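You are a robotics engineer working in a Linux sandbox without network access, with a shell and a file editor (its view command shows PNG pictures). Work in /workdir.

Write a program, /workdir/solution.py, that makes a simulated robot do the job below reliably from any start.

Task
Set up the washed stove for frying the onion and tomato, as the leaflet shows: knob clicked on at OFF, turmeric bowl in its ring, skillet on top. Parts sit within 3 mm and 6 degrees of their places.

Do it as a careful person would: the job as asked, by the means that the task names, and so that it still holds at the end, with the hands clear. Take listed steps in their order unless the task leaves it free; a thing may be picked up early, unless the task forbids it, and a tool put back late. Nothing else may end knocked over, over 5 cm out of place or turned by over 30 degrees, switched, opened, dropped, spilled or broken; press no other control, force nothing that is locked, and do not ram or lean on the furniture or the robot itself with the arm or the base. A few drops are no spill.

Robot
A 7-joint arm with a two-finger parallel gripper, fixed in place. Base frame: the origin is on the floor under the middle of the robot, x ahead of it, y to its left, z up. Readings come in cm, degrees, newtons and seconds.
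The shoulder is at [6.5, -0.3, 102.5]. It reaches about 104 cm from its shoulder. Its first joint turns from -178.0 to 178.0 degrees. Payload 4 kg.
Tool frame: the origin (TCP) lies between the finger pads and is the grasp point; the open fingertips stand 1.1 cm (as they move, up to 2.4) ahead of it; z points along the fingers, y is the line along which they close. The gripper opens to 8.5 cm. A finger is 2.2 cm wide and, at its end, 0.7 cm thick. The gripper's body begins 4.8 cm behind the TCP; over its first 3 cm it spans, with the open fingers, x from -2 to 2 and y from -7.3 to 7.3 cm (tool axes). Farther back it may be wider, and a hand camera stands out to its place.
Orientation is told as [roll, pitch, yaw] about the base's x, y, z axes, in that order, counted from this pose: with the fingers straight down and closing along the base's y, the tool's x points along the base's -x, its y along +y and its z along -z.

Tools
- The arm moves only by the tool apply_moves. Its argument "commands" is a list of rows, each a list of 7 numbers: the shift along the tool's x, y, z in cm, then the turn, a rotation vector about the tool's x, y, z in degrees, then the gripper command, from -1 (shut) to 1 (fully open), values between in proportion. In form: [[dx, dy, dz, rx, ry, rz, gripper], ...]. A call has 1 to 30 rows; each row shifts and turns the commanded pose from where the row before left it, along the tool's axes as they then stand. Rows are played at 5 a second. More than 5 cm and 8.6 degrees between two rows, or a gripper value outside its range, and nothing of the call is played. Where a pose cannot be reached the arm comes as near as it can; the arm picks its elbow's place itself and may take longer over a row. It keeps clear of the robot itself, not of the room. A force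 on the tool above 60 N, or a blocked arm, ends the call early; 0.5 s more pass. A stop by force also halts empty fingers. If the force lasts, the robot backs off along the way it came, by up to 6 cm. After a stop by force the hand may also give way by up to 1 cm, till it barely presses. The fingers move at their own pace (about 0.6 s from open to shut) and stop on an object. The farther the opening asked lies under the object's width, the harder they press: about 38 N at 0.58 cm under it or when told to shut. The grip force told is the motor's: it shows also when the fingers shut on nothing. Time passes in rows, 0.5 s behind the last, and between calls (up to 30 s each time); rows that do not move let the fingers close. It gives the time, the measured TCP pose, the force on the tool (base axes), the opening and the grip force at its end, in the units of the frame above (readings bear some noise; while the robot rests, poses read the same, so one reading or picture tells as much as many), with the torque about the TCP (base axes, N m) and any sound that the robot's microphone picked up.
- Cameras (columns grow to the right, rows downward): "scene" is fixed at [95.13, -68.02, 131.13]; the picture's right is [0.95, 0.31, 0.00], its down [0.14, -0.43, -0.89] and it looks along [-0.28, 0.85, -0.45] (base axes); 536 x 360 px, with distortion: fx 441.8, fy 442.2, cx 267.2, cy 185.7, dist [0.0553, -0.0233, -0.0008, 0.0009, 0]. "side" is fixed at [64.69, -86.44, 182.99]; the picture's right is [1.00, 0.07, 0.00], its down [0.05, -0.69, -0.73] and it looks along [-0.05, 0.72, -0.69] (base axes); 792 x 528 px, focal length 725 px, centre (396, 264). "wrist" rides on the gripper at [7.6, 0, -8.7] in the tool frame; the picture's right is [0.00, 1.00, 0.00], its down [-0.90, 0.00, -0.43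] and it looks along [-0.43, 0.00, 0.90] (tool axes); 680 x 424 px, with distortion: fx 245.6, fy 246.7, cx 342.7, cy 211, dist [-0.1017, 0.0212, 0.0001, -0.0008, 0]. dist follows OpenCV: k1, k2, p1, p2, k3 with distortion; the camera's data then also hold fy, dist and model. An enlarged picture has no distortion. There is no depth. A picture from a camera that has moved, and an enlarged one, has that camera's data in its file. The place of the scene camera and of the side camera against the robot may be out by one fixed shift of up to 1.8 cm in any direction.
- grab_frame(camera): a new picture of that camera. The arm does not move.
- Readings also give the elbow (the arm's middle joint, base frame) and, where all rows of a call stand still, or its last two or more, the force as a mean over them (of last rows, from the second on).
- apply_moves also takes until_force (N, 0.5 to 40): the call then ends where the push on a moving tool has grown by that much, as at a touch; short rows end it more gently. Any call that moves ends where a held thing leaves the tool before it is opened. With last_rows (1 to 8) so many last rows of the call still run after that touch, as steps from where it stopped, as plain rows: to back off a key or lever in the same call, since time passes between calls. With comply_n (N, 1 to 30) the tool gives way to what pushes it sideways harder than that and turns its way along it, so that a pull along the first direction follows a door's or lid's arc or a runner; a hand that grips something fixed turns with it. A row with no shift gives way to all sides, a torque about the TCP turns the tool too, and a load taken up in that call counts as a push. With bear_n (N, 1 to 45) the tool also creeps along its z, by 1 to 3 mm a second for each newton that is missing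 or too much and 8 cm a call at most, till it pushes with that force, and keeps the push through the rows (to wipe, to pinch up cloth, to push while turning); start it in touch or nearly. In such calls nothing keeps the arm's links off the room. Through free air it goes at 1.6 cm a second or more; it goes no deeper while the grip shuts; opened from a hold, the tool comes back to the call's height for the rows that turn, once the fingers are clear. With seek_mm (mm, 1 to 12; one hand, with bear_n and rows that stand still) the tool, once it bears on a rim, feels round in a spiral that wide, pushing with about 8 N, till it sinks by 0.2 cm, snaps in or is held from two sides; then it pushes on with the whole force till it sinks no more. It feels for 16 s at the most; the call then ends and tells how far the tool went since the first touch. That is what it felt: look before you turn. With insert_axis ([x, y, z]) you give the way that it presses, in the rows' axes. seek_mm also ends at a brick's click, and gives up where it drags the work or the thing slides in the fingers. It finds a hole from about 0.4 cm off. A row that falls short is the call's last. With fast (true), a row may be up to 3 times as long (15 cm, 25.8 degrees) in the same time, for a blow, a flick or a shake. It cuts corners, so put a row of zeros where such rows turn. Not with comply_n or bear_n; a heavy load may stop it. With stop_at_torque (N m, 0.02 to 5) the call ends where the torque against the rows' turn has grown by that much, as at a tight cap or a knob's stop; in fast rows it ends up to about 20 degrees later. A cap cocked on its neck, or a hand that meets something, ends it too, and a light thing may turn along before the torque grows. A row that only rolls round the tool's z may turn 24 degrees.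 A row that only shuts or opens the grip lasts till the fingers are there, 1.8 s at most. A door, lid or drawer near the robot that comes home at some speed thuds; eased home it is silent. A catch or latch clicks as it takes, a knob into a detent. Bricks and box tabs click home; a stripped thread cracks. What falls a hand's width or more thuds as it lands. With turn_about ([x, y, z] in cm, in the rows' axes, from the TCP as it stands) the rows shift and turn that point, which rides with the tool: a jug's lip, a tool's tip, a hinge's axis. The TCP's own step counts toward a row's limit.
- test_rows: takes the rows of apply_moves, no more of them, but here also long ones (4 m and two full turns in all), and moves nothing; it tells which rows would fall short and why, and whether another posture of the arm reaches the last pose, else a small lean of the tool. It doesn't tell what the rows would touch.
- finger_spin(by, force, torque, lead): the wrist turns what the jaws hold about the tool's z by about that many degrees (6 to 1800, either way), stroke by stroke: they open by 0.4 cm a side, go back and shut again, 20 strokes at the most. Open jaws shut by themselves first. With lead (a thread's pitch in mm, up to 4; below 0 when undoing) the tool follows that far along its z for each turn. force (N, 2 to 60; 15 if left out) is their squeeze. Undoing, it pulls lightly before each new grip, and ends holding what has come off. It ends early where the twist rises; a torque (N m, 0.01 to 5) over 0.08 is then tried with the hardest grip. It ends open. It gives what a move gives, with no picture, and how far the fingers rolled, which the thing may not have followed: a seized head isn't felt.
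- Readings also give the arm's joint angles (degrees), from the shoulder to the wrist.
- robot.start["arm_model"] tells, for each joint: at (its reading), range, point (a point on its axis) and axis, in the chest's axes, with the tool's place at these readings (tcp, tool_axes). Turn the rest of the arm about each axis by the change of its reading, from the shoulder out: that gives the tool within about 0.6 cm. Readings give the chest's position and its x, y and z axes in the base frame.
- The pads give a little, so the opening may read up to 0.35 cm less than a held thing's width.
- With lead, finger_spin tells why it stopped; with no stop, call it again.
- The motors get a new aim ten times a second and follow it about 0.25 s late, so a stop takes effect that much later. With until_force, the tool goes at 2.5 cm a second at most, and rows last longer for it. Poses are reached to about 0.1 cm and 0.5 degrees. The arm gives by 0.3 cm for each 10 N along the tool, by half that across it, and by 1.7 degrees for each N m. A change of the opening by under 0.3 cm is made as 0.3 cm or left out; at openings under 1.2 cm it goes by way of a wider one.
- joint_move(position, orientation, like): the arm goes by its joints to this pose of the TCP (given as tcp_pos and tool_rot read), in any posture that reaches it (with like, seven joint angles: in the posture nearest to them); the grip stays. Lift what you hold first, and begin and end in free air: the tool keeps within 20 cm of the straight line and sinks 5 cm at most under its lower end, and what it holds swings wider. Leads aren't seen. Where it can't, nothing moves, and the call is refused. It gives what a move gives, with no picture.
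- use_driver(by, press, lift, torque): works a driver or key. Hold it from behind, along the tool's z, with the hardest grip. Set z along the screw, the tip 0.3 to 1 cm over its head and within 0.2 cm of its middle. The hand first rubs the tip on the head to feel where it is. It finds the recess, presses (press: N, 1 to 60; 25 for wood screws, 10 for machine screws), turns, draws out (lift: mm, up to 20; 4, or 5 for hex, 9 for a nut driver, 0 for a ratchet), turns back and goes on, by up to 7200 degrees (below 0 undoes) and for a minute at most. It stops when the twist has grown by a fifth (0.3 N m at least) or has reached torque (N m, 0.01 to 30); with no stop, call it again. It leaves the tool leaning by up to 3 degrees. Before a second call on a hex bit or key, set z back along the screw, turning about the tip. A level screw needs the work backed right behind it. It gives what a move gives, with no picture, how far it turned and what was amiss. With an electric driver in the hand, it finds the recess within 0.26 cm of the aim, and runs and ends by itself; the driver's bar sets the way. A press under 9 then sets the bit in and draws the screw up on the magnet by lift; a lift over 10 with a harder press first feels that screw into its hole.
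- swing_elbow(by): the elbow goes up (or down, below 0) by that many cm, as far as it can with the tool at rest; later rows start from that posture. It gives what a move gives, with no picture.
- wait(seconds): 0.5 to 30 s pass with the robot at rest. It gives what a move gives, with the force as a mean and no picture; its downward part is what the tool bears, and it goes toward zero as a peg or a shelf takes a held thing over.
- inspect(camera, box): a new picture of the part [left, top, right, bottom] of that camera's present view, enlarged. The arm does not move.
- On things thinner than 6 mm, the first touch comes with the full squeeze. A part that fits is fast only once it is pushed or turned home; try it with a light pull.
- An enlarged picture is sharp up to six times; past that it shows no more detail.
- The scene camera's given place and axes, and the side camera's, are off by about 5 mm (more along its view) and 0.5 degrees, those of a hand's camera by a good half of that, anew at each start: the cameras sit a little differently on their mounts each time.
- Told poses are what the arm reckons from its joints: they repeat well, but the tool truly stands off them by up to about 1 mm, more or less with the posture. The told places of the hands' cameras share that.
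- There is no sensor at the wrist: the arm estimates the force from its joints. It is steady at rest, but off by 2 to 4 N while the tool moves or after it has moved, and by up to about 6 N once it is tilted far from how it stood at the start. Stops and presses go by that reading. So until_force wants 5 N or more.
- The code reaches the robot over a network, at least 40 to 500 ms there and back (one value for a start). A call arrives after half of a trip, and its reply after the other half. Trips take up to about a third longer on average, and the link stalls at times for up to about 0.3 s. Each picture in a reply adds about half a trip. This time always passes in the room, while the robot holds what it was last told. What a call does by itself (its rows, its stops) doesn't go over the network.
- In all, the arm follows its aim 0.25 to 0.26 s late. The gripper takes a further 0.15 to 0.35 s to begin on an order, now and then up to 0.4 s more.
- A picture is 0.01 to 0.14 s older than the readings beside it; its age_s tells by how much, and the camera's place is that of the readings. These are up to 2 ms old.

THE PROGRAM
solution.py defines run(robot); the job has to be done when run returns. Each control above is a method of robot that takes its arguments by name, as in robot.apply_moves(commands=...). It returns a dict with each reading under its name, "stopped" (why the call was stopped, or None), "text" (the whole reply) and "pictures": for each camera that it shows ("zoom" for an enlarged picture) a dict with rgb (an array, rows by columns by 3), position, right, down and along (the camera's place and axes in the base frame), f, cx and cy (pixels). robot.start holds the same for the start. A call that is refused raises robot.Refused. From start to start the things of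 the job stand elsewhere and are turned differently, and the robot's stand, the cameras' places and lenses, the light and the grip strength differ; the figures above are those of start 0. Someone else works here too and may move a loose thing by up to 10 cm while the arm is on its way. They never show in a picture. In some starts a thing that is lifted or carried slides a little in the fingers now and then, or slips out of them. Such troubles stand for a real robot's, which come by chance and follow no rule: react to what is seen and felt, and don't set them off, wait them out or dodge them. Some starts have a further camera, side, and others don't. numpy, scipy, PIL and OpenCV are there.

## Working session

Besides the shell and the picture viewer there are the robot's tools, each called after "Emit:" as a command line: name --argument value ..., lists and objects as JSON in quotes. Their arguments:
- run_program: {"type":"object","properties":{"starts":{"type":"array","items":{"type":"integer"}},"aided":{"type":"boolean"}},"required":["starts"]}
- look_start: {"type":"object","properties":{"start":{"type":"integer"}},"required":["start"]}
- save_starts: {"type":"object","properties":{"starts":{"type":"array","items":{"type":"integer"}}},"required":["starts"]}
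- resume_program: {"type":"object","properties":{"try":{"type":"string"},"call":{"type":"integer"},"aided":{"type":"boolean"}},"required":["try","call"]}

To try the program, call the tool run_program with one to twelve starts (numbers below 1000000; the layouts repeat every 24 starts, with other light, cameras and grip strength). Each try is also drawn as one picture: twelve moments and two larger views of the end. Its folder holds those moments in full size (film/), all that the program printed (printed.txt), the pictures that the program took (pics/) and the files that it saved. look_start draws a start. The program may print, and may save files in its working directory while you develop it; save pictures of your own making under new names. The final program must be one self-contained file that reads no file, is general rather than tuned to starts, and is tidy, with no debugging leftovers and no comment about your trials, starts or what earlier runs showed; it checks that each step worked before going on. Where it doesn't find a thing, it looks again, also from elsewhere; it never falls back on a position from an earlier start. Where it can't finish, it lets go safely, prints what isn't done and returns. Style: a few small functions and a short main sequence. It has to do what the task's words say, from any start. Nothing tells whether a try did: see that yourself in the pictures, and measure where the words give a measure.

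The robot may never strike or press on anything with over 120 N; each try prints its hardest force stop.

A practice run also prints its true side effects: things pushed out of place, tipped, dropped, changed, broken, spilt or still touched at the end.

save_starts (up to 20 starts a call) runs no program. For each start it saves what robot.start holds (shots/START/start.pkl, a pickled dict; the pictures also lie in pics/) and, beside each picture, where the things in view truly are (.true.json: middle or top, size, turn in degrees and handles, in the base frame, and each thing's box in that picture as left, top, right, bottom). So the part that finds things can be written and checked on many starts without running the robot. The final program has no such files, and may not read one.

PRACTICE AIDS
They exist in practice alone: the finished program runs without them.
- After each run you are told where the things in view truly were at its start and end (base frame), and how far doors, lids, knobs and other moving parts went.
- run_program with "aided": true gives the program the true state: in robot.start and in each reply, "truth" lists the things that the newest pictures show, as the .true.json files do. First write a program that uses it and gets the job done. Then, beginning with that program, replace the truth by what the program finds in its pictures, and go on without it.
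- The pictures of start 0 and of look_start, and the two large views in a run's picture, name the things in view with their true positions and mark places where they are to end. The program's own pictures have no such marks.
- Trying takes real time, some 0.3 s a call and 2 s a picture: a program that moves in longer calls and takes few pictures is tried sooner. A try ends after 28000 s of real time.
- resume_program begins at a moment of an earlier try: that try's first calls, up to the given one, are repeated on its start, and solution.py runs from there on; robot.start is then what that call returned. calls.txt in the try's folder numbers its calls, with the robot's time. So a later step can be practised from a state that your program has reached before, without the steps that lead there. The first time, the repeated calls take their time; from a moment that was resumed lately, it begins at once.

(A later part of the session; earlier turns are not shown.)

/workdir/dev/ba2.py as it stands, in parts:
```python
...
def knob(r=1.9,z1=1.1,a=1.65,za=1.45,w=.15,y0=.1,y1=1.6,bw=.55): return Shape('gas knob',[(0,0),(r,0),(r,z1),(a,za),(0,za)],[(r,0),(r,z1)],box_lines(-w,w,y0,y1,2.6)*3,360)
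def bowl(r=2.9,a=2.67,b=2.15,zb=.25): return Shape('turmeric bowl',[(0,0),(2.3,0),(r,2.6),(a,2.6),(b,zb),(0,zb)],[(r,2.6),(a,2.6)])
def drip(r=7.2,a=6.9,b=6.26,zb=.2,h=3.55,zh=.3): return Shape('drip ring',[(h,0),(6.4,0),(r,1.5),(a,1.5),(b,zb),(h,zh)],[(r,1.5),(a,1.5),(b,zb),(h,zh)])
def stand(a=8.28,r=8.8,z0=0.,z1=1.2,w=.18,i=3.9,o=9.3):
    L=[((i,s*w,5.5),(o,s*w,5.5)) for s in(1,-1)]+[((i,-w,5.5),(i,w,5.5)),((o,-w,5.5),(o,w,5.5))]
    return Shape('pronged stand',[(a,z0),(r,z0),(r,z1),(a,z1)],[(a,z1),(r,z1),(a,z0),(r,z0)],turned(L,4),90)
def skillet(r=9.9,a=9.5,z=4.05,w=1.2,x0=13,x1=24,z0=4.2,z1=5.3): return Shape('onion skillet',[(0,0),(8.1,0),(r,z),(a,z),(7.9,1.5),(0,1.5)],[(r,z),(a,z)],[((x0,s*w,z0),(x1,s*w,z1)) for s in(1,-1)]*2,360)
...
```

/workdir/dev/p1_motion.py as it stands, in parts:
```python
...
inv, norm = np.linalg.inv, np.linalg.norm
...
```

Emit:
run_program --starts '[100,101,102,103,104,105,106,107,108,109,110,111]'

```text
start 100: the program ran to its end; ended at 528 s after 265 calls; force stops 0; side effects: none; picture: runs/027_start100/film.png
truly, at the start (base frame, cm): single-burner stove middle [64.8, 28.7, 78.6], turned -46.0 degrees; drip ring middle [79.6, -11.3, 74.7], turned 98.0 degrees; burner head middle [39.1, 30.7, 75.8], turned -93.0 degrees; flame ring middle [28.2, 37.6, 74.7], turned 3.0 degrees; flame spreader middle [38.1, 41.4, 74.8], turned 105.0 degrees; pronged stand middle [47.0, 51.1, 76.7], turned -40.0 degrees; turmeric bowl middle [64.5, 1.4, 75.3], turned 111.0 degrees; onion skillet middle [95.0, 9.6, 76.8], turned -43.0 degrees; gas knob middle [32.9, 64.1, 75.3], turned -117.0 degrees
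truly, at the end (base frame, cm): single-burner stove middle [64.8, 28.7, 78.6], turned -46.0 degrees; drip ring middle [66.5, 30.3, 82.7], turned 139.0 degrees; burner head middle [66.6, 30.3, 82.4], turned -80.0 degrees; flame ring middle [66.6, 30.3, 84.4], turned -28.0 degrees; flame spreader middle [66.6, 30.4, 85.4], turned 78.0 degrees; pronged stand middle [66.5, 30.2, 84.7], turned -136.0 degrees; turmeric bowl middle [50.8, 26.6, 83.3], turned 169.0 degrees; onion skillet middle [71.5, 25.0, 90.3], turned -47.0 degrees; gas knob middle [61.9, 14.5, 83.5], turned -47.0 degrees
The stove is set up.

start 101: the program ran to its end; ended at 546 s after 284 calls; force stops 0; side effects: none; picture: runs/027_start101/film.png
truly, at the start (base frame, cm): single-burner stove middle [54.9, 33.7, 78.6], turned -45.0 degrees; drip ring middle [72.0, -0.3, 74.7], turned -39.0 degrees; burner head middle [31.5, 36.9, 75.8], turned -177.0 degrees; flame ring middle [24.3, 46.0, 74.7], turned -28.0 degrees; flame spreader middle [16.8, 50.6, 74.8], turned 14.0 degrees; pronged stand middle [43.6, 59.9, 76.7], turned -104.0 degrees; turmeric bowl middle [59.9, 10.6, 75.3], turned 83.0 degrees; onion skillet middle [89.2, 13.5, 76.8], turned -52.0 degrees; gas knob middle [21.7, 57.4, 75.3], turned 158.0 degrees
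truly, at the end (base frame, cm): single-burner stove middle [54.9, 33.7, 78.6], turned -45.0 degrees; drip ring middle [56.5, 35.5, 82.7], turned 5.0 degrees; burner head middle [56.5, 35.4, 82.4], turned 109.0 degrees; flame ring middle [56.5, 35.5, 84.4], turned -120.0 degrees; flame spreader middle [56.5, 35.5, 85.4], turned -22.0 degrees; pronged stand middle [56.4, 35.5, 84.7], turned -135.0 degrees; turmeric bowl middle [40.8, 31.2, 83.3], turned 144.0 degrees; onion skillet middle [61.6, 30.1, 90.3], turned -45.0 degrees; gas knob middle [52.2, 19.5, 83.5], turned -44.0 degrees
The stove is set up.

start 102: the program ran to its end; ended at 601 s after 338 calls; force stops 0; side effects: none; picture: runs/027_start102/film.png
truly, at the start (base frame, cm): single-burner stove middle [58.4, 37.2, 78.6], turned -45.0 degrees; drip ring middle [78.0, 0.5, 74.7], turned 110.0 degrees; burner head middle [11.6, 54.3, 75.8], turned 7.0 degrees; flame ring middle [25.8, 49.9, 74.7], turned 169.0 degrees; flame spreader middle [24.0, 64.4, 74.8], turned -134.0 degrees; pronged stand middle [45.2, 60.3, 76.7], turned 122.0 degrees; turmeric bowl middle [70.4, 16.0, 75.3], turned -163.0 degrees; onion skillet middle [90.1, 21.2, 76.8], turned -40.0 degrees; gas knob middle [37.1, 79.8, 75.3], turned -4.0 degrees
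truly, at the end (base frame, cm): single-burner stove middle [58.4, 36.5, 78.6], turned -47.0 degrees; drip ring middle [60.0, 38.2, 82.7], turned 153.0 degrees; burner head middle [60.1, 38.2, 82.4], turned -44.0 degrees; flame ring middle [60.1, 38.2, 84.4], turned 123.0 degrees; flame spreader middle [60.1, 38.2, 85.4], turned -173.0 degrees; pronged stand middle [60.1, 38.2, 84.7], turned 43.0 degrees; turmeric bowl middle [44.4, 34.3, 83.3], turned -135.0 degrees; onion skillet middle [65.0, 33.0, 90.3], turned -46.0 degrees; gas knob middle [55.4, 22.4, 83.5], turned -45.0 degrees
The stove is set up.

start 103: the program ran to its end; ended at 538 s after 288 calls; force stops 0; side effects: none; picture: runs/027_start103/film.png
truly, at the start (base frame, cm): single-burner stove middle [63.5, 27.5, 78.6], turned -43.0 degrees; drip ring middle [77.6, -7.7, 74.7], turned -41.0 degrees; burner head middle [37.0, 28.7, 75.8], turned -156.0 degrees; flame ring middle [34.8, 40.5, 74.7], turned 42.0 degrees; flame spreader middle [19.4, 51.5, 74.8], turned -177.0 degrees; pronged stand middle [49.5, 51.1, 76.7], turned 128.0 degrees; turmeric bowl middle [63.6, 1.1, 75.3], turned -57.0 degrees; onion skillet middle [95.7, 7.0, 76.8], turned -40.0 degrees; gas knob middle [34.6, 64.6, 75.3], turned -97.0 degrees
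truly, at the end (base frame, cm): single-burner stove middle [63.5, 27.5, 78.6], turned -43.0 degrees; drip ring middle [65.3, 29.2, 82.7], turned -25.0 degrees; burner head middle [65.2, 29.2, 82.4], turned -155.0 degrees; flame ring middle [65.3, 29.2, 84.4], turned 34.0 degrees; flame spreader middle [65.3, 29.2, 85.4], turned 138.0 degrees; pronged stand middle [65.3, 29.3, 84.7], turned 46.0 degrees; turmeric bowl middle [49.7, 24.8, 83.3], turned 3.0 degrees; onion skillet middle [70.6, 24.3, 90.3], turned -44.0 degrees; gas knob middle [61.3, 13.2, 83.5], turned -43.0 degrees
The stove is set up.

start 104: the program ran to its end; ended at 419 s after 259 calls; force stops 0; side effects: none; picture: runs/027_start104/film.png
truly, at the start (base frame, cm): single-burner stove middle [66.1, 24.2, 78.6], turned -44.0 degrees; drip ring middle [83.7, -14.6, 74.7], turned -180.0 degrees; burner head middle [43.1, 28.6, 75.8], turned -68.0 degrees; flame ring middle [39.0, 37.3, 74.7], turned -46.0 degrees; flame spreader middle [32.2, 35.1, 74.8], turned -140.0 degrees; pronged stand middle [54.2, 50.7, 76.7], turned -54.0 degrees; turmeric bowl middle [75.8, 1.6, 75.3], turned -108.0 degrees; onion skillet middle [98.4, 2.4, 76.8], turned -45.0 degrees; gas knob middle [37.3, 61.3, 75.3], turned -115.0 degrees
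truly, at the end (base frame, cm): single-burner stove middle [66.1, 24.2, 78.6], turned -44.0 degrees; drip ring middle [67.8, 26.0, 82.7], turned -117.0 degrees; burner head middle [67.8, 26.0, 82.4], turned -52.0 degrees; flame ring middle [67.7, 26.0, 84.4], turned -74.0 degrees; flame spreader middle [67.7, 26.0, 85.4], turned 178.0 degrees; pronged stand middle [67.7, 26.0, 84.7], turned -134.0 degrees; turmeric bowl middle [52.1, 21.5, 83.3], turned -79.0 degrees; onion skillet middle [73.0, 21.0, 90.3], turned -44.0 degrees; gas knob middle [63.8, 10.0, 83.5], turned -43.0 degrees
The stove is set up.

start 105: the program ran to its end; ended at 468 s after 259 calls; force stops 0; side effects: none; picture: runs/027_start105/film.png
truly, at the start (base frame, cm): single-burner stove middle [55.7, 27.6, 78.6], turned -44.0 degrees; drip ring middle [68.0, -4.8, 74.7], turned -46.0 degrees; burner head middle [31.7, 37.0, 75.8], turned -174.0 degrees; flame ring middle [23.3, 49.0, 74.7], turned 16.0 degrees; flame spreader middle [18.5, 36.3, 74.8], turned -137.0 degrees; pronged stand middle [40.6, 52.8, 76.7], turned -137.0 degrees; turmeric bowl middle [62.8, 7.7, 75.3], turned 37.0 degrees; onion skillet middle [86.3, 9.6, 76.8], turned -45.0 degrees; gas knob middle [20.1, 57.8, 75.3], turned -40.0 degrees
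truly, at the end (base frame, cm): single-burner stove middle [55.7, 27.6, 78.6], turned -44.0 degrees; drip ring middle [57.3, 29.4, 82.7], turned 2.0 degrees; burner head middle [57.3, 29.4, 82.4], turned 164.0 degrees; flame ring middle [57.3, 29.4, 84.4], turned -3.0 degrees; flame spreader middle [57.3, 29.4, 85.4], turned 180.0 degrees; pronged stand middle [57.3, 29.4, 84.7], turned 136.0 degrees; turmeric bowl middle [41.7, 25.0, 83.3], turned 98.0 degrees; onion skillet middle [62.5, 24.3, 90.3], turned -45.0 degrees; gas knob middle [53.3, 13.4, 83.5], turned -45.0 degrees
The stove is set up.

start 106: the program ran to its end; ended at 493 s after 290 calls; force stops 0; side effects: none; picture: runs/027_start106/film.png
truly, at the start (base frame, cm): single-burner stove middle [65.5, 30.1, 78.6], turned -45.0 degrees; drip ring middle [86.2, -7.3, 74.7], turned -152.0 degrees; burner head middle [39.2, 34.3, 75.8], turned 158.0 degrees; flame ring middle [26.0, 43.4, 74.7], turned 38.0 degrees; flame spreader middle [34.4, 65.2, 74.8], turned 131.0 degrees; pronged stand middle [48.0, 46.6, 76.7], turned 132.0 degrees; turmeric bowl middle [77.3, 11.2, 75.3], turned -28.0 degrees; onion skillet middle [97.4, 12.9, 76.8], turned -44.0 degrees; gas knob middle [43.3, 62.0, 75.3], turned 56.0 degrees
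truly, at the end (base frame, cm): single-burner stove middle [65.5, 30.2, 78.6], turned -45.0 degrees; drip ring middle [67.3, 31.9, 82.7], turned -137.0 degrees; burner head middle [67.2, 31.9, 82.4], turned 147.0 degrees; flame ring middle [67.3, 31.9, 84.4], turned 9.0 degrees; flame spreader middle [67.2, 31.9, 85.4], turned 93.0 degrees; pronged stand middle [67.2, 32.0, 84.7], turned 43.0 degrees; turmeric bowl middle [51.6, 27.9, 83.3], turned -8.0 degrees; onion skillet middle [72.4, 26.7, 90.3], turned -45.0 degrees; gas knob middle [62.9, 15.9, 83.5], turned -44.0 degrees
The stove is set up.

start 107: the program ran to its end; ended at 495 s after 253 calls; force stops 0; side effects: none; picture: runs/027_start107/film.png
truly, at the start (base frame, cm): single-burner stove middle [56.9, 27.6, 78.6], turned -45.0 degrees; drip ring middle [77.5, -3.6, 74.7], turned 41.0 degrees; burner head middle [23.2, 54.7, 75.8], turned 41.0 degrees; flame ring middle [38.1, 36.9, 74.7], turned -24.0 degrees; flame spreader middle [15.3, 57.2, 74.8], turned -21.0 degrees; pronged stand middle [44.7, 58.3, 76.7], turned 152.0 degrees; turmeric bowl middle [67.6, 10.6, 75.3], turned -162.0 degrees; onion skillet middle [90.7, 13.0, 76.8], turned -41.0 degrees; gas knob middle [26.7, 64.7, 75.3], turned 77.0 degrees
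truly, at the end (base frame, cm): single-burner stove middle [56.9, 27.6, 78.6], turned -45.0 degrees; drip ring middle [58.5, 29.3, 82.7], turned 86.0 degrees; burner head middle [58.6, 29.3, 82.4], turned -4.0 degrees; flame ring middle [58.6, 29.4, 84.4], turned -99.0 degrees; flame spreader middle [58.6, 29.4, 85.4], turned -66.0 degrees; pronged stand middle [58.5, 29.4, 84.7], turned 135.0 degrees; turmeric bowl middle [42.9, 25.3, 83.3], turned -103.0 degrees; onion skillet middle [63.6, 24.0, 90.3], turned -46.0 degrees; gas knob middle [54.2, 13.4, 83.5], turned -46.0 degrees
The stove is set up.

start 108: the program ran to its end; ended at 584 s after 338 calls; force stops 0; side effects: none; picture: runs/027_start108/film.png
truly, at the start (base frame, cm): single-burner stove middle [59.0, 31.6, 78.6], turned -44.0 degrees; drip ring middle [80.0, -5.0, 74.7], turned -135.0 degrees; burner head middle [38.1, 37.3, 75.8], turned -146.0 degrees; flame ring middle [23.3, 42.3, 74.7], turned -159.0 degrees; flame spreader middle [23.0, 61.3, 74.8], turned -27.0 degrees; pronged stand middle [42.8, 54.3, 76.7], turned -35.0 degrees; turmeric bowl middle [71.2, 6.9, 75.3], turned -171.0 degrees; onion skillet middle [95.8, 17.3, 76.8], turned 38.0 degrees; gas knob middle [14.2, 53.6, 75.3], turned 38.0 degrees
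truly, at the end (base frame, cm): single-burner stove middle [59.0, 31.6, 78.6], turned -44.0 degrees; drip ring middle [60.7, 33.3, 82.7], turned -118.0 degrees; burner head middle [60.7, 33.3, 82.4], turned -177.0 degrees; flame ring middle [60.8, 33.2, 84.4], turned 149.0 degrees; flame spreader middle [60.8, 33.2, 85.4], turned 4.0 degrees; pronged stand middle [60.9, 33.3, 84.7], turned -134.0 degrees; turmeric bowl middle [45.2, 29.0, 83.3], turned -134.0 degrees; onion skillet middle [66.0, 28.2, 90.3], turned -44.0 degrees; gas knob middle [56.6, 17.3, 83.5], turned -43.0 degrees
The stove is set up.

start 109: the program ran to its end; ended at 472 s after 268 calls; force stops 0; side effects: none; picture: runs/027_start109/film.png
truly, at the start (base frame, cm): single-burner stove middle [67.3, 31.6, 78.6], turned -45.0 degrees; drip ring middle [87.2, -6.9, 74.7], turned -46.0 degrees; burner head middle [29.7, 45.2, 75.8], turned 73.0 degrees; flame ring middle [39.8, 29.5, 74.7], turned -45.0 degrees; flame spreader middle [32.2, 66.2, 74.8], turned -77.0 degrees; pronged stand middle [53.1, 52.7, 76.7], turned 129.0 degrees; turmeric bowl middle [75.5, 6.8, 75.3], turned -89.0 degrees; onion skillet middle [99.1, 11.0, 76.8], turned -42.0 degrees; gas knob middle [34.8, 37.8, 75.3], turned -11.0 degrees
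truly, at the end (base frame, cm): single-burner stove middle [67.3, 31.6, 78.6], turned -45.0 degrees; drip ring middle [69.0, 33.3, 82.7], turned -32.0 degrees; burner head middle [69.0, 33.3, 82.4], turned 36.0 degrees; flame ring middle [69.0, 33.3, 84.4], turned -54.0 degrees; flame spreader middle [69.0, 33.3, 85.4], turned -117.0 degrees; pronged stand middle [69.0, 33.2, 84.7], turned 44.0 degrees; turmeric bowl middle [53.3, 29.3, 83.3], turned -61.0 degrees; onion skillet middle [74.1, 28.2, 90.3], turned -45.0 degrees; gas knob middle [64.6, 17.4, 83.5], turned -46.0 degrees
The stove is set up.

start 110: the program ran to its end; ended at 622 s after 328 calls; force stops 0; side effects: none; picture: runs/027_start110/film.png
truly, at the start (base frame, cm): single-burner stove middle [52.2, 25.8, 78.6], turned -36.0 degrees; drip ring middle [72.0, -11.3, 74.7], turned 79.0 degrees; burner head middle [7.2, 53.7, 75.8], turned -35.0 degrees; flame ring middle [24.0, 43.4, 74.7], turned 40.0 degrees; flame spreader middle [23.7, 66.5, 74.8], turned -178.0 degrees; pronged stand middle [38.1, 57.2, 76.7], turned -130.0 degrees; turmeric bowl middle [57.5, -0.1, 75.3], turned -134.0 degrees; onion skillet middle [88.0, 9.9, 76.8], turned -42.0 degrees; gas knob middle [16.0, 47.4, 75.3], turned -175.0 degrees
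truly, at the end (base frame, cm): single-burner stove middle [52.2, 25.8, 78.6], turned -36.0 degrees; drip ring middle [53.7, 27.7, 82.7], turned 147.0 degrees; burner head middle [53.7, 27.7, 82.4], turned -102.0 degrees; flame ring middle [53.8, 27.7, 84.4], turned -17.0 degrees; flame spreader middle [53.8, 27.7, 85.4], turned 127.0 degrees; pronged stand middle [53.7, 27.7, 84.7], turned 144.0 degrees; turmeric bowl middle [38.8, 21.4, 83.3], turned -75.0 degrees; onion skillet middle [59.6, 23.6, 90.3], turned -36.0 degrees; gas knob middle [51.8, 11.3, 83.5], turned -36.0 degrees
The stove is set up.

start 111: the program ran to its end; ended at 589 s after 326 calls; force stops 0; side effects: none; picture: runs/027_start111/film.png
truly, at the start (base frame, cm): single-burner stove middle [59.3, 23.2, 78.6], turned -45.0 degrees; drip ring middle [74.4, -11.8, 74.7], turned 150.0 degrees; burner head middle [36.7, 28.2, 75.8], turned 27.0 degrees; flame ring middle [32.4, 37.1, 74.7], turned -2.0 degrees; flame spreader middle [21.7, 43.8, 74.8], turned 133.0 degrees; pronged stand middle [46.8, 50.4, 76.7], turned -73.0 degrees; turmeric bowl middle [63.5, -1.0, 75.3], turned -54.0 degrees; onion skillet middle [90.3, 6.9, 76.8], turned -38.0 degrees; gas knob middle [24.9, 51.3, 75.3], turned 174.0 degrees
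truly, at the end (base frame, cm): single-burner stove middle [59.3, 23.2, 78.6], turned -45.0 degrees; drip ring middle [61.0, 25.0, 82.7], turned 164.0 degrees; burner head middle [61.0, 25.0, 82.4], turned 58.0 degrees; flame ring middle [61.0, 25.1, 84.4], turned -32.0 degrees; flame spreader middle [61.0, 25.0, 85.4], turned 89.0 degrees; pronged stand middle [61.0, 25.0, 84.7], turned -134.0 degrees; turmeric bowl middle [45.3, 20.9, 83.3], turned -10.0 degrees; onion skillet middle [66.0, 19.8, 90.3], turned -45.0 degrees; gas knob middle [56.7, 9.0, 83.5], turned -46.0 degrees
The stove is set up.
```

```bash
cd /workdir/dev; cat > chk.py <<'EOF'
import sys,numpy as np
# line: start stove(x y yaw) drip(x y z) head ring spreader stand(x y z yaw) bowl(x y z) skillet(x y z yaw) knob(x y z yaw)
w=lambda a,p=360:(a+p/2)%p-p/2
for l in sys.stdin:
    v=list(map(float,l.split()))
    if not v: continue
    n,sx,sy,a=v[:4]; v=v[4:]; c,s=np.cos(np.radians(a)),np.sin(np.radians(a)); R=np.array([[c,-s],[s,c]]); O=np.array([sx,sy])+R@(0,2.4)
    o=f'{int(n)}:'; worst=0
    for name,k,t,z,per in (('drip',3,(0,0),82.7,0),('head',3,(0,0),82.4,0),('ring',3,(0,0),84.4,0),('spr',3,(0,0),85.4,0),('stand',4,(0,0),84.7,90),('bowl',3,(-8.2,-13.95),83.3,0),('skil',4,(0,0),90.3,360),('knob',4,(8.2,-14.3),83.5,360)):
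        p,v=v[:k],v[k:]; q=np.array(p[:2])
        if name=='skil': q=q-7.25*np.array([np.cos(np.radians(p[3])),np.sin(np.radians(p[3]))])
        d=10*np.linalg.norm(R.T@(q-O)-t); worst=max(worst,d)
        o+=f' {name} {d:.1f}'+(f'/{w(p[3]-a,per):+.0f}°' if per else '')+('' if abs(p[2]-z)<.11 else ' Z!')
    print(o,f'| worst {worst:.1f} mm')
EOF
python3 chk.py <<'EOF'
100 64.8 28.7 -46 66.5 30.3 82.7 66.6 30.3 82.4 66.6 30.3 84.4 66.6 30.4 85.4 66.5 30.2 84.7 -136 50.8 26.6 83.3 71.5 25.0 90.3 -47 61.9 14.5 83.5 -47
101 54.9 33.7 -45 56.5 35.5 82.7 56.5 35.4 82.4 56.5 35.5 84.4 56.5 35.5 85.4 56.4 35.5 84.7 -135 40.8 31.2 83.3 61.6 30.1 90.3 -45 52.2 19.5 83.5 -44
102 58.4 36.5 -47 60.0 38.2 82.7 60.1 38.2 82.4 60.1 38.2 84.4 60.1 38.2 85.4 60.1 38.2 84.7 43 44.4 34.3 83.3 65.0 33.0 90.3 -46 55.4 22.4 83.5 -45
103 63.5 27.5 -43 65.3 29.2 82.7 65.2 29.2 82.4 65.3 29.2 84.4 65.3 29.2 85.4 65.3 29.3 84.7 46 49.7 24.8 83.3 70.6 24.3 90.3 -44 61.3 13.2 83.5 -43
104 66.1 24.2 -44 67.8 26.0 82.7 67.8 26.0 82.4 67.7 26.0 84.4 67.7 26.0 85.4 67.7 26.0 84.7 -134 52.1 21.5 83.3 73.0 21.0 90.3 -44 63.8 10.0 83.5 -43
105 55.7 27.6 -44 57.3 29.4 82.7 57.3 29.4 82.4 57.3 29.4 84.4 57.3 29.4 85.4 57.3 29.4 84.7 136 41.7 25.0 83.3 62.5 24.3 90.3 -45 53.3 13.4 83.5 -45
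106 65.5 30.2 -45 67.3 31.9 82.7 67.2 31.9 82.4 67.3 31.9 84.4 67.2 31.9 85.4 67.2 32.0 84.7 43 51.6 27.9 83.3 72.4 26.7 90.3 -45 62.9 15.9 83.5 -44
107 56.9 27.6 -45 58.5 29.3 82.7 58.6 29.3 82.4 58.6 29.4 84.4 58.6 29.4 85.4 58.5 29.4 84.7 135 42.9 25.3 83.3 63.6 24.0 90.3 -46 54.2 13.4 83.5 -46
108 59.0 31.6 -44 60.7 33.3 82.7 60.7 33.3 82.4 60.8 33.2 84.4 60.8 33.2 85.4 60.9 33.3 84.7 -134 45.2 29.0 83.3 66.0 28.2 90.3 -44 56.6 17.3 83.5 -43
109 67.3 31.6 -45 69.0 33.3 82.7 69.0 33.3 82.4 69.0 33.3 84.4 69.0 33.3 85.4 69.0 33.2 84.7 44 53.3 29.3 83.3 74.1 28.2 90.3 -45 64.6 17.4 83.5 -46
110 52.2 25.8 -36 53.7 27.7 82.7 53.7 27.7 82.4 53.8 27.7 84.4 53.8 27.7 85.4 53.7 27.7 84.7 144 38.8 21.4 83.3 59.6 23.6 90.3 -36 51.8 11.3 83.5 -36
111 59.3 23.2 -45 61.0 25.0 82.7 61.0 25.0 82.4 61.0 25.1 84.4 61.0 25.0 85.4 61.0 25.0 84.7 -134 45.3 20.9 83.3 66.0 19.8 90.3 -45 56.7 9.0 83.5 -46
EOF
python3 sm.py 027
```

```text
100: drip 0.7 head 1.0 ring 1.0 spr 0.8 stand 1.7/+0° bowl 0.3 skil 0.7/-1° knob 0.5/-1° | worst 1.7 mm
101: drip 1.4 head 1.0 ring 1.4 spr 1.4 stand 2.2/+0° bowl 1.9 skil 2.1/+0° knob 0.8/+1° | worst 2.2 mm
102: drip 1.7 head 0.8 ring 0.8 spr 0.8 stand 0.8/+0° bowl 3.2 skil 2.1/+1° knob 1.1/+2° | worst 3.2 mm
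103: drip 1.7 head 0.8 ring 1.7 spr 1.7 stand 1.7/-1° bowl 1.7 skil 2.6/-1° knob 0.8/+0° | worst 2.6 mm
104: drip 0.8 head 0.8 ring 1.0 spr 1.0 stand 1.0/+0° bowl 1.2 skil 1.1/+0° knob 0.9/+1° | worst 1.2 mm
105: drip 1.0 head 1.0 ring 1.0 spr 1.0 stand 1.0/+0° bowl 0.8 skil 1.0/-1° knob 0.6/-1° | worst 1.0 mm
106: drip 1.0 head 0.0 ring 1.0 spr 0.0 stand 1.0/-2° bowl 0.9 skil 1.0/+0° knob 0.9/+1° | worst 1.0 mm
107: drip 1.0 head 0.0 ring 1.0 spr 1.0 stand 1.4/+0° bowl 0.8 skil 0.9/-1° knob 0.8/-1° | worst 1.4 mm
108: drip 0.4 head 0.4 ring 1.8 spr 1.8 stand 2.3/+0° bowl 1.2 skil 1.5/+0° knob 0.5/+1° | worst 2.3 mm
109: drip 0.0 head 0.0 ring 0.0 spr 0.0 stand 1.0/-1° bowl 0.8 skil 0.4/+0° knob 0.8/-1° | worst 1.0 mm
110: drip 1.0 head 1.0 ring 1.9 spr 1.9 stand 1.0/+0° bowl 1.3 skil 1.7/+0° knob 0.7/+0° | worst 1.9 mm
111: drip 1.0 head 1.0 ring 2.0 spr 1.0 stand 1.0/+1° bowl 0.8 skil 1.3/+0° knob 0.2/-1° | worst 2.0 mm
027_start100:  JTrue mount [0.34 -0.09 -0.17 -0.1 0.03 0.22] |dring 3 |head feel 7 |fring 6 |spre 4 |stan 11 |knob 6 |bowl 2 |skil 8 || calls 265 time 528.3
027_start101: True mount [0.1 -0.14 0.07 -0.09 -0.13 -0.81] |dring J 9 |head 4 |fring PICKFAIL |fring 9 |spre 13 |stan 19 |knob~ |knob 9 |bowl 14 |skil 12 || calls 284 time 546.1
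027_start102: True mount [0.12 0.04 1.04 -0.23 -0.09 -0.57] |dring 13 |head feel 4 |fring 8 |spre 8 |stan 10 |knob~ |knob 8 |bowl 19 |skil NOT 29 |skil 17 || calls 338 time 601.0
027_start103: True mount [-0.37 0.38 -0.1 0.08 -0.13 0.66] |dring 10 |head feel 6 |fring CARRYFAIL#100 |fring 5 |spre 7 |stan 11 |knob 4 |bowl 5 |skil 18 || calls 288 time 537.5
027_start104: True mount [0.21 -0.14 -0.13 -0.03 0.04 -0.49] |dring 7 |head 4 |fring 9 |spre 9 |stan 12 |knob 8 |bowl 8 |skil 4 || calls 259 time 419.1
027_start105: True mount [-0.07 0.35 -0.1 -0.01 -0.03 -0.38] |dring J 10 |head 4 |fring 11 |spre feel 9 |stan 11 |knob 8 |bowl 10 |skil 11 || calls 259 time 467.8
027_start106: True mount [0.16 0.06 0.18 0.01 -0.04 -0.07] |dring 13 |head feel 6 |fring 8 |spre PICKFAIL |spre 8 |stan 14 |knob~ |knob 9 |bowl 10 |skil 16 || calls 290 time 493.2
027_start107: True mount [0.17 -0.21 -0.43 -0.35 -0.3 -0.03] |dring 13 |head 6 |fring 11 |spre 4 |stan 16 |knob 6 |bowl 6 |skil 7 || calls 253 time 494.7
027_start108: True mount [-0.37 0.1 0.19 0.3 -0.15 0.72] |dring 4 |head PICKFAIL |head feel 5 |fring 11 |spre CARRYFAIL#137 |spre 16 |stan 17 |knob 5 |bowl 5 |skil NOT 33 |skil 10 || calls 338 time 584.0
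027_start109: True mount [-0.09 -0.16 -0.55 -0.48 0.27 0.06] |dring 9 |head 3 |fring 6 |spre 4 |stan 8 |knob 7 |bowl 6 |skil 1 || calls 268 time 471.8
027_start110: True mount [-0.23 0.21 -0.57 -0.23 -0.05 0.05] |dring J 7 |head feel 4 |fring 8 |spre 15 |stan 8 |knob feel feel feel |knob 5 |bowl 11 |skil 18 || calls 328 time 622.4
027_start111: True mount [0.1 0.04 0.4 -0.48 -0.2 -0.4 ] |dring 9 |head feel 4 |fring 14 |spre 10 |stan 13 |knob~ |knob 10 |bowl 5 |skil NOT 33 |skil NOT 27 |skil 5 || calls 326 time 588.8
```

View /workdir/runs/027_start102/film.png

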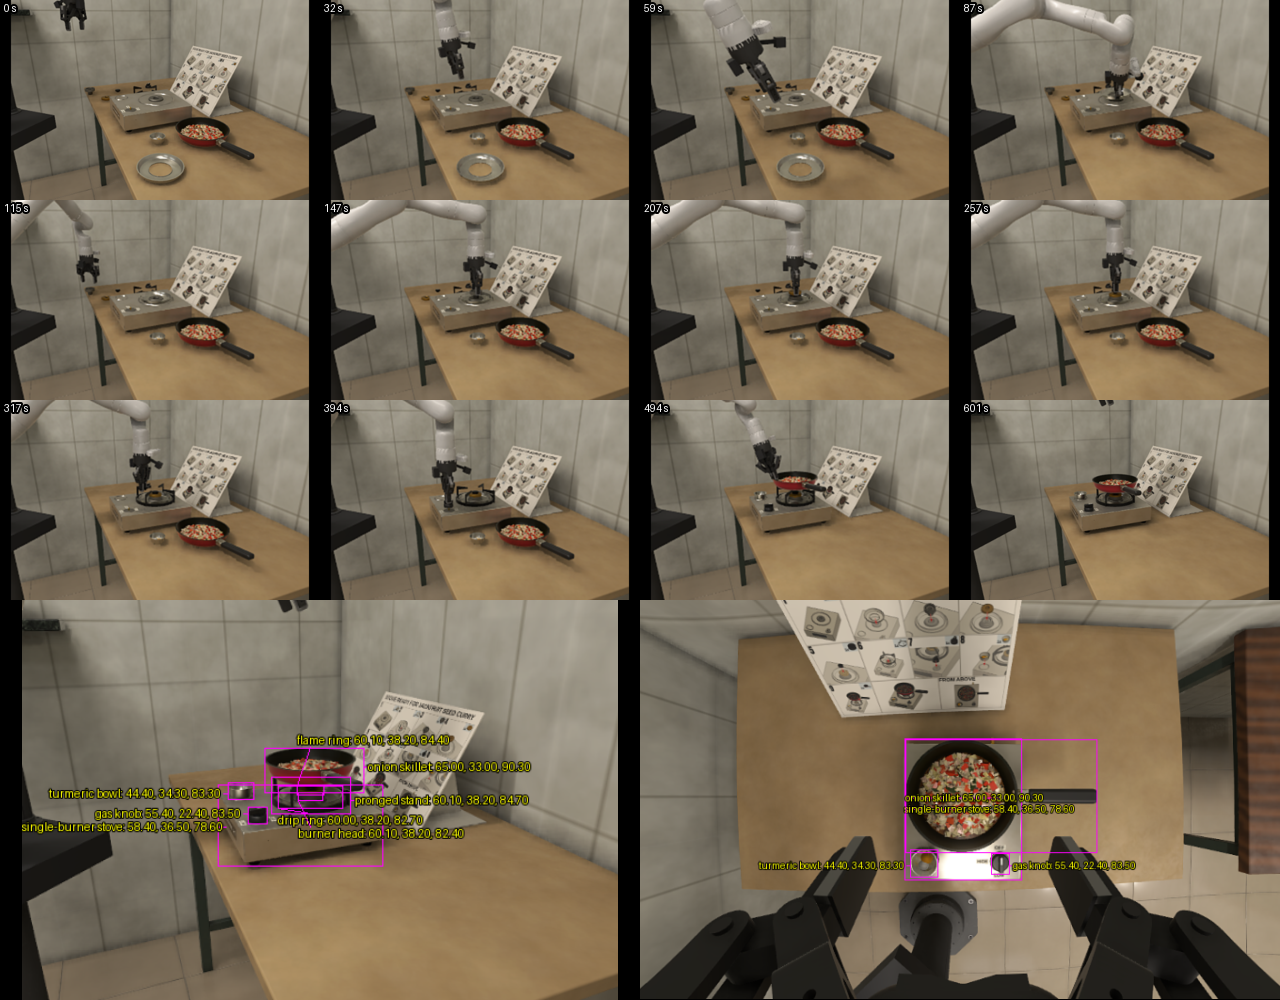

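```bash
cd /workdir/dev; grep -E "^[A-Z]{3}|see_stove|seated|touch|press|feel|carry" ../runs/027_start102/log.txt | cut -c1-190 | tail -42
```

```text
 #97 see_stove v38 ['0.79'] [-0.01 0.01 0.05 0. 0.17 -0.02] 
 #112 see_stove v41 ['0.80'] [-0. 0.02 0.03 -0.12 0.14 -0.08] 
 #113 seated True v42 q=0.95/1 [-0.08 0.02 0.03 0.26 0.03 0. ] stove [-0. 0.02 0.03] | true False
FLAME SPREADER t=224 final=True twist 0>-7 tilt 0
 #123 carry True gap 2.96 
 #124 see_stove v46 ['0.77'] [-0.02 -0. 0.07 0.07 0.14 -0.13] 
 #140 see_stove v49 ['0.81'] [-0.03 0.05 0.05 -0.14 0.17 -0.05] 
 #141 seated True v50 q=0.95/1 [-0.08 -0.01 0.02 -0.06 0.02 0. ] stove [-0.03 0.05 0.05] | true False
PRONGED STAND t=274 final=True twist 22>-40 tilt 0
 #154 carry True gap 0.40 
 #155 see_stove v54 ['0.80'] [-0.01 0.01 0.09 0. 0.03 -0.11] 
 #168 row 12: touch F=[-0.4, 0.2, -1.1] 
 #174 see_stove v58 ['0.88'] [-0.02 0.01 0.05 -0.11 0.01 -0.02] 
 #175 seated True v59 q=0.86/1 [-0.09 0.04 0.04 0.15 0.13 -0.09] stove [-0.02 0.01 0.05] | true False
GAS KNOB t=328 final=False twist 2>-45 tilt 25
 #187 carry True gap 3.68 
 #194 row 16: touch F=[-0.3, -1.1, 0.4] 
GAS KNOB t=371 final=True twist -20>19 tilt 0
 #209 carry True gap 1.08 
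 #210 see_stove v68 ['0.77'] [-0.12 0.01 0.1 -0.1 0.1 -0.07] 
 #219 row 15: touch F=[-0.5, -1.5, 1.5] 
 #229 press [-2.8, -1.1, 2.4] None
 #234 see_stove v71 ['0.75'] [-0.18 0. 0.08 0.02 0.15 -0.09] 
 #235 seated True v72 q=0.92/1 [0.06 -0.05 0.01 -0.06 0.09 1.05] stove [-0.18 0. 0.08] | true False
TURMERIC BOWL t=424 final=True twist 1>1 tilt 0
 #248 carry True gap 5.76 
 #249 see_stove v76 ['0.61'] [-0.11 0.13 0.02 0. 0.01 -0.02] 
 #256 row 11: touch F=[-0.5, -1.6, 1.6] 
 #262 see_stove v79 ['0.69'] [-0.12 0.12 -0.01 -0.02 0.05 -0.04] 
 #263 seated True v80 q=0.94/1 [0.15 -0.11 0.17 -0.14 0.03 0. ] stove [-0.12 0.12 -0.01] | true False
SKILLET t=469 final=True twist 79>45 tilt 22
 #276 carry True gap 0.36 
 #277 see_stove v84 ['0.40', '0.37'] [-0.11 0.07 0.03 0.04 0.02 -0.11] 
 #285 row 11: touch F=[-1.6, -0.3, -1.3] 
 #291 see_stove v87 ['0.71'] [-0.05 0. -0.1 0.11 0.02 0.04] 
 #292 seated False v88 q=1.00/1 [0.2 -0.21 0.2 0.07 0.36 -0.31] stove [-0.05 0. -0.1 ] | true False
SKILLET t=565 final=True twist -10>-10 tilt 22
 #321 carry True gap 0.48 
 #322 see_stove v100 ['0.18', '0.12'] [-0.05 0.09 0.01 0. 0.01 -0.16] 
 #330 row 11: touch F=[0.3, 0.6, -1.7] 
 #336 see_stove v103 ['0.71'] [-0.06 0. -0.08 0.11 0.06 0.03] 
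 #337 seated True v104 q=0.99/1 [-0.17 0.02 0.2 0.06 0.4 0.18] stove [-0.06 0. -0.08] | true False
```

```bash
cd /workdir/dev; sed -n '/^GAS KNOB/,/^TURM/p' ../runs/027_start110/log.txt | cut -c1-190; sed -n '/^SKIL/,$p' ../runs/027_start111/log.txt | cut -c1-190
```

```text
GAS KNOB t=341 final=True twist 16>-141 tilt 0
 #186 shut 1.08
 #186 pick True v65 q=0.89/1 gap 1.08 vs plan [-0.04 -0.03 -0.02 0.24 -0.14 0.17]
 #189 carry True gap 1.08 
 #190 see_stove v66 ['0.48'] [-0.1 0.1 -0.01 0. -0.12 0.15] 
 #191 hand ('v67 q=0.67/1', ([0.16, 0.18, -0.02, 13.84, -3.92, 9.18]), '')
 #195 hand ('v68 q=0.67/1', ([0.01, 0.09, 0.02, 8.73, -2.87, -2.87]), '')
 #197 hand ('v69 q=0.61/1', ([-0. , -0.03, 0.04, -0.1 , 0.68, -0.23]), '')
 #199 row 6: touch F=[1.2, -0.9, 0.5] 
 #201 row 10: it sank and bears again, or is held from two sides F=[1.6, -1.4, 0.6] 
 #201 feel_in [1.6, -1.4, 0.6] [0.29, 0.13, -0.57]
 #201 put False [0.24 0.26 0.72 -1.44 -1.05 1. ] F [1.6, -1.4, 0.6]
 #203 see_stove v70 ['0.80'] [0.23 0.14 0.07 0.08 0.13 -0.08] 
 #204 hand ('v71 q=0.60/1', ([0.04, 0.01, -0.06, 0.8 , -0.73, 0.61]), '')
 #206 hand ('v72 q=0.69/1', ([-0.04, -0.04, 0.1 , -0.86, 0.74, 0.84]), '')
 #208 row 8: touch F=[1.0, 0.8, 0.6] 
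 #210 row 10: it sank and bears again, or is held from two sides F=[-0.9, 0.9, 1.0] 
 #210 feel_in [-0.9, 0.9, 1.0] [0.35, -0.07, -0.58]
 #210 put False [0.25 0.18 0.73 0.21 0.17 -2.15] F [-0.9, 0.9, 1.0]
 #212 see_stove v73 ['0.80'] [0.21 0.11 0.09 0.1 0.14 -0.07] 
 #213 hand ('v74 q=0.75/1', ([0.01, 0.02, 0.25, 0.81, -1.25, -3.09]), '')
 #217 hand ('v75 q=0.69/1', ([0.03, 0. , -0. , -0.66, -2.44, -5.42]), '')
 #219 row 6: touch F=[0.8, -0.7, -0.3] 
 #221 row 10: it sank and bears again, or is held from two sides F=[0.2, -1.7, 0.0] 
 #221 feel_in [0.2, -1.7, 0.0] [0.35, 0.14, -0.54]
 #221 put False [0.25 0.29 1.01 -1.45 -0.12 0.76] F [0.2, -1.7, 0.0]
 #222 row 4: touch F=[-0.2, -1.7, -0.1] 
 #229 survey v77 ['bowl', 'knob']
 rummage v80 q=0.70 lean 1 None
 found True lean 1
GAS KNOB t=464 final=True twist 39>39 tilt 0
 #242 shut 1.08
 #242 pick True v81 q=0.86/1 gap 1.08 vs plan [-0.08 -0.04 0.01 -0.14 -0.02 0.11]
 #243 carry True gap 1.08 
 #244 see_stove v82 ['0.76'] [-0.01 0.05 0.02 0.01 0.02 0.1 ] 
 #245 hand ('v83 q=0.85/1', ([0.05, 0.05, 0.12, -0.12, -0.33, -0.87]), '')
 #249 hand ('v84 q=0.82/1', ([-0. , -0.01, -0.03, 0.06, -0. , 0.05]), '')
 #253 row 15: touch F=[0.6, -0.5, 1.0] 
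 #261 F=[-4.8, -2.3, 24.1] snap
 #262 press [0.1, -0.6, 2.6] None
 #262 put True [0.05 0.03 0.09 0.3 -0.35 -0.22] F [0.1, -0.6, 2.6]
 #267 see_stove v85 ['0.74'] [0.04 0.02 -0.02 0.05 -0.04 -0.13] 
 #268 seated True v86 q=0.89/1 [0.05 -0.02 0.04 0.07 0.01 0.54] stove [0.04 0.02 -0.02] | true False
 #272 survey v88 ['bowl']
TURMERIC BOWL t=525 final=True twist -15>4 tilt 0
SKILLET t=468 final=True twist -46>-74 tilt 22
 #260 shut 0.28
 #260 pick True v81 q=0.88/1 gap 0.28 vs plan [-0.02 -0. 0.02 0.28 0.16 -0.16]
 #262 carry True gap 0.28 
 #263 see_stove v82 ['0.79'] [0.05 -0.11 -0.03 -0.04 0.01 -0.1 ] 
 #264 hand ('v83 q=0.81/1', ([-0.06, -0.18, 0.04, 1.16, -0.2 , -0.36]), '')
 #268 hand ('v84 q=0.85/1', ([0.02, 0.03, 0.03, 0.11, 0.12, 0.08]), '')
 #272 put True [0.12 0.12 -0. 0.51 -0.18 -0.18] F [-2.5, 2.2, -0.7]
 #277 see_stove v85 ['0.74'] [-0.05 0. -0.04 0.04 0.03 0.11] 
 #278 seated False v86 q=1.00/1 [0.12 0.31 0.13 0.05 0.42 -0.48] stove [-0.05 0. -0.04] | true False
 #281 survey v88 ['skil']
SKILLET t=516 final=True twist -1>-1 tilt 22
 #288 shut 0.43
 #288 pick True v89 q=0.83/1 gap 0.43 vs plan [0.05 -0.07 -0.06 -0.53 -0.01 -0.02]
 #289 carry True gap 0.48 
 #290 see_stove v90 ['0.21', '0.25'] [-0.05 -0.08 -0. -0. 0.01 -0.01] 
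 #291 hand ('v91 q=0.74/1', ([-0.05, 0.08, -0.15, -0.04, 0.39, 0.86]), '')
 #293 hand ('v92 q=0.72/1', ([0. , -0.01, 0.1 , 0.06, -0.15, 0.09]), '')
 #295 put True [0.06 -0.02 -0.04 -0.12 -0.3 -0.03] F [-0.5, 1.9, 1.3]
 #300 see_stove v93 ['0.71'] [0.06 0.02 -0.02 -0.01 -0.04 0.06] 
 #301 seated False v94 q=1.00/1 [-0.15 -0.23 0.1 0.06 0.44 -0.13] stove [0.06 0.02 -0.02] | true False
 #304 survey v96 ['skil']
SKILLET t=552 final=True twist -1>-1 tilt 22
 #309 shut 0.43
 #309 pick True v97 q=0.85/1 gap 0.43 vs plan [0.03 -0.07 0.04 -0.21 -0.15 -0.17]
 #310 carry True gap 0.48 
 #311 see_stove v98 ['0.19', '0.15'] [-0.05 -0.07 -0. -0. 0.01 0.01] 
 #312 hand ('v99 q=0.79/1', ([-0.04, 0.07, 0.04, 0.07, 0.02, 1.05]), '')
 #316 hand ('v100 q=0.75/1', ([0.01, -0.01, -0.04, 0. , 0.01, 0.04]), '')
 #319 put True [0.03 -0.02 0.01 -0.16 -0.69 -0.11] F [-1.2, 1.6, 0.5]
 #324 see_stove v101 ['0.73'] [0. 0.01 -0.03 0.05 -0. 0.1 ] 
 #325 seated True v102 q=0.99/1 [-0.02 -0.05 0.13 0.05 0.37 -0.07] stove [0. 0.01 -0.03] | true False
calls 326 time 588.8
```

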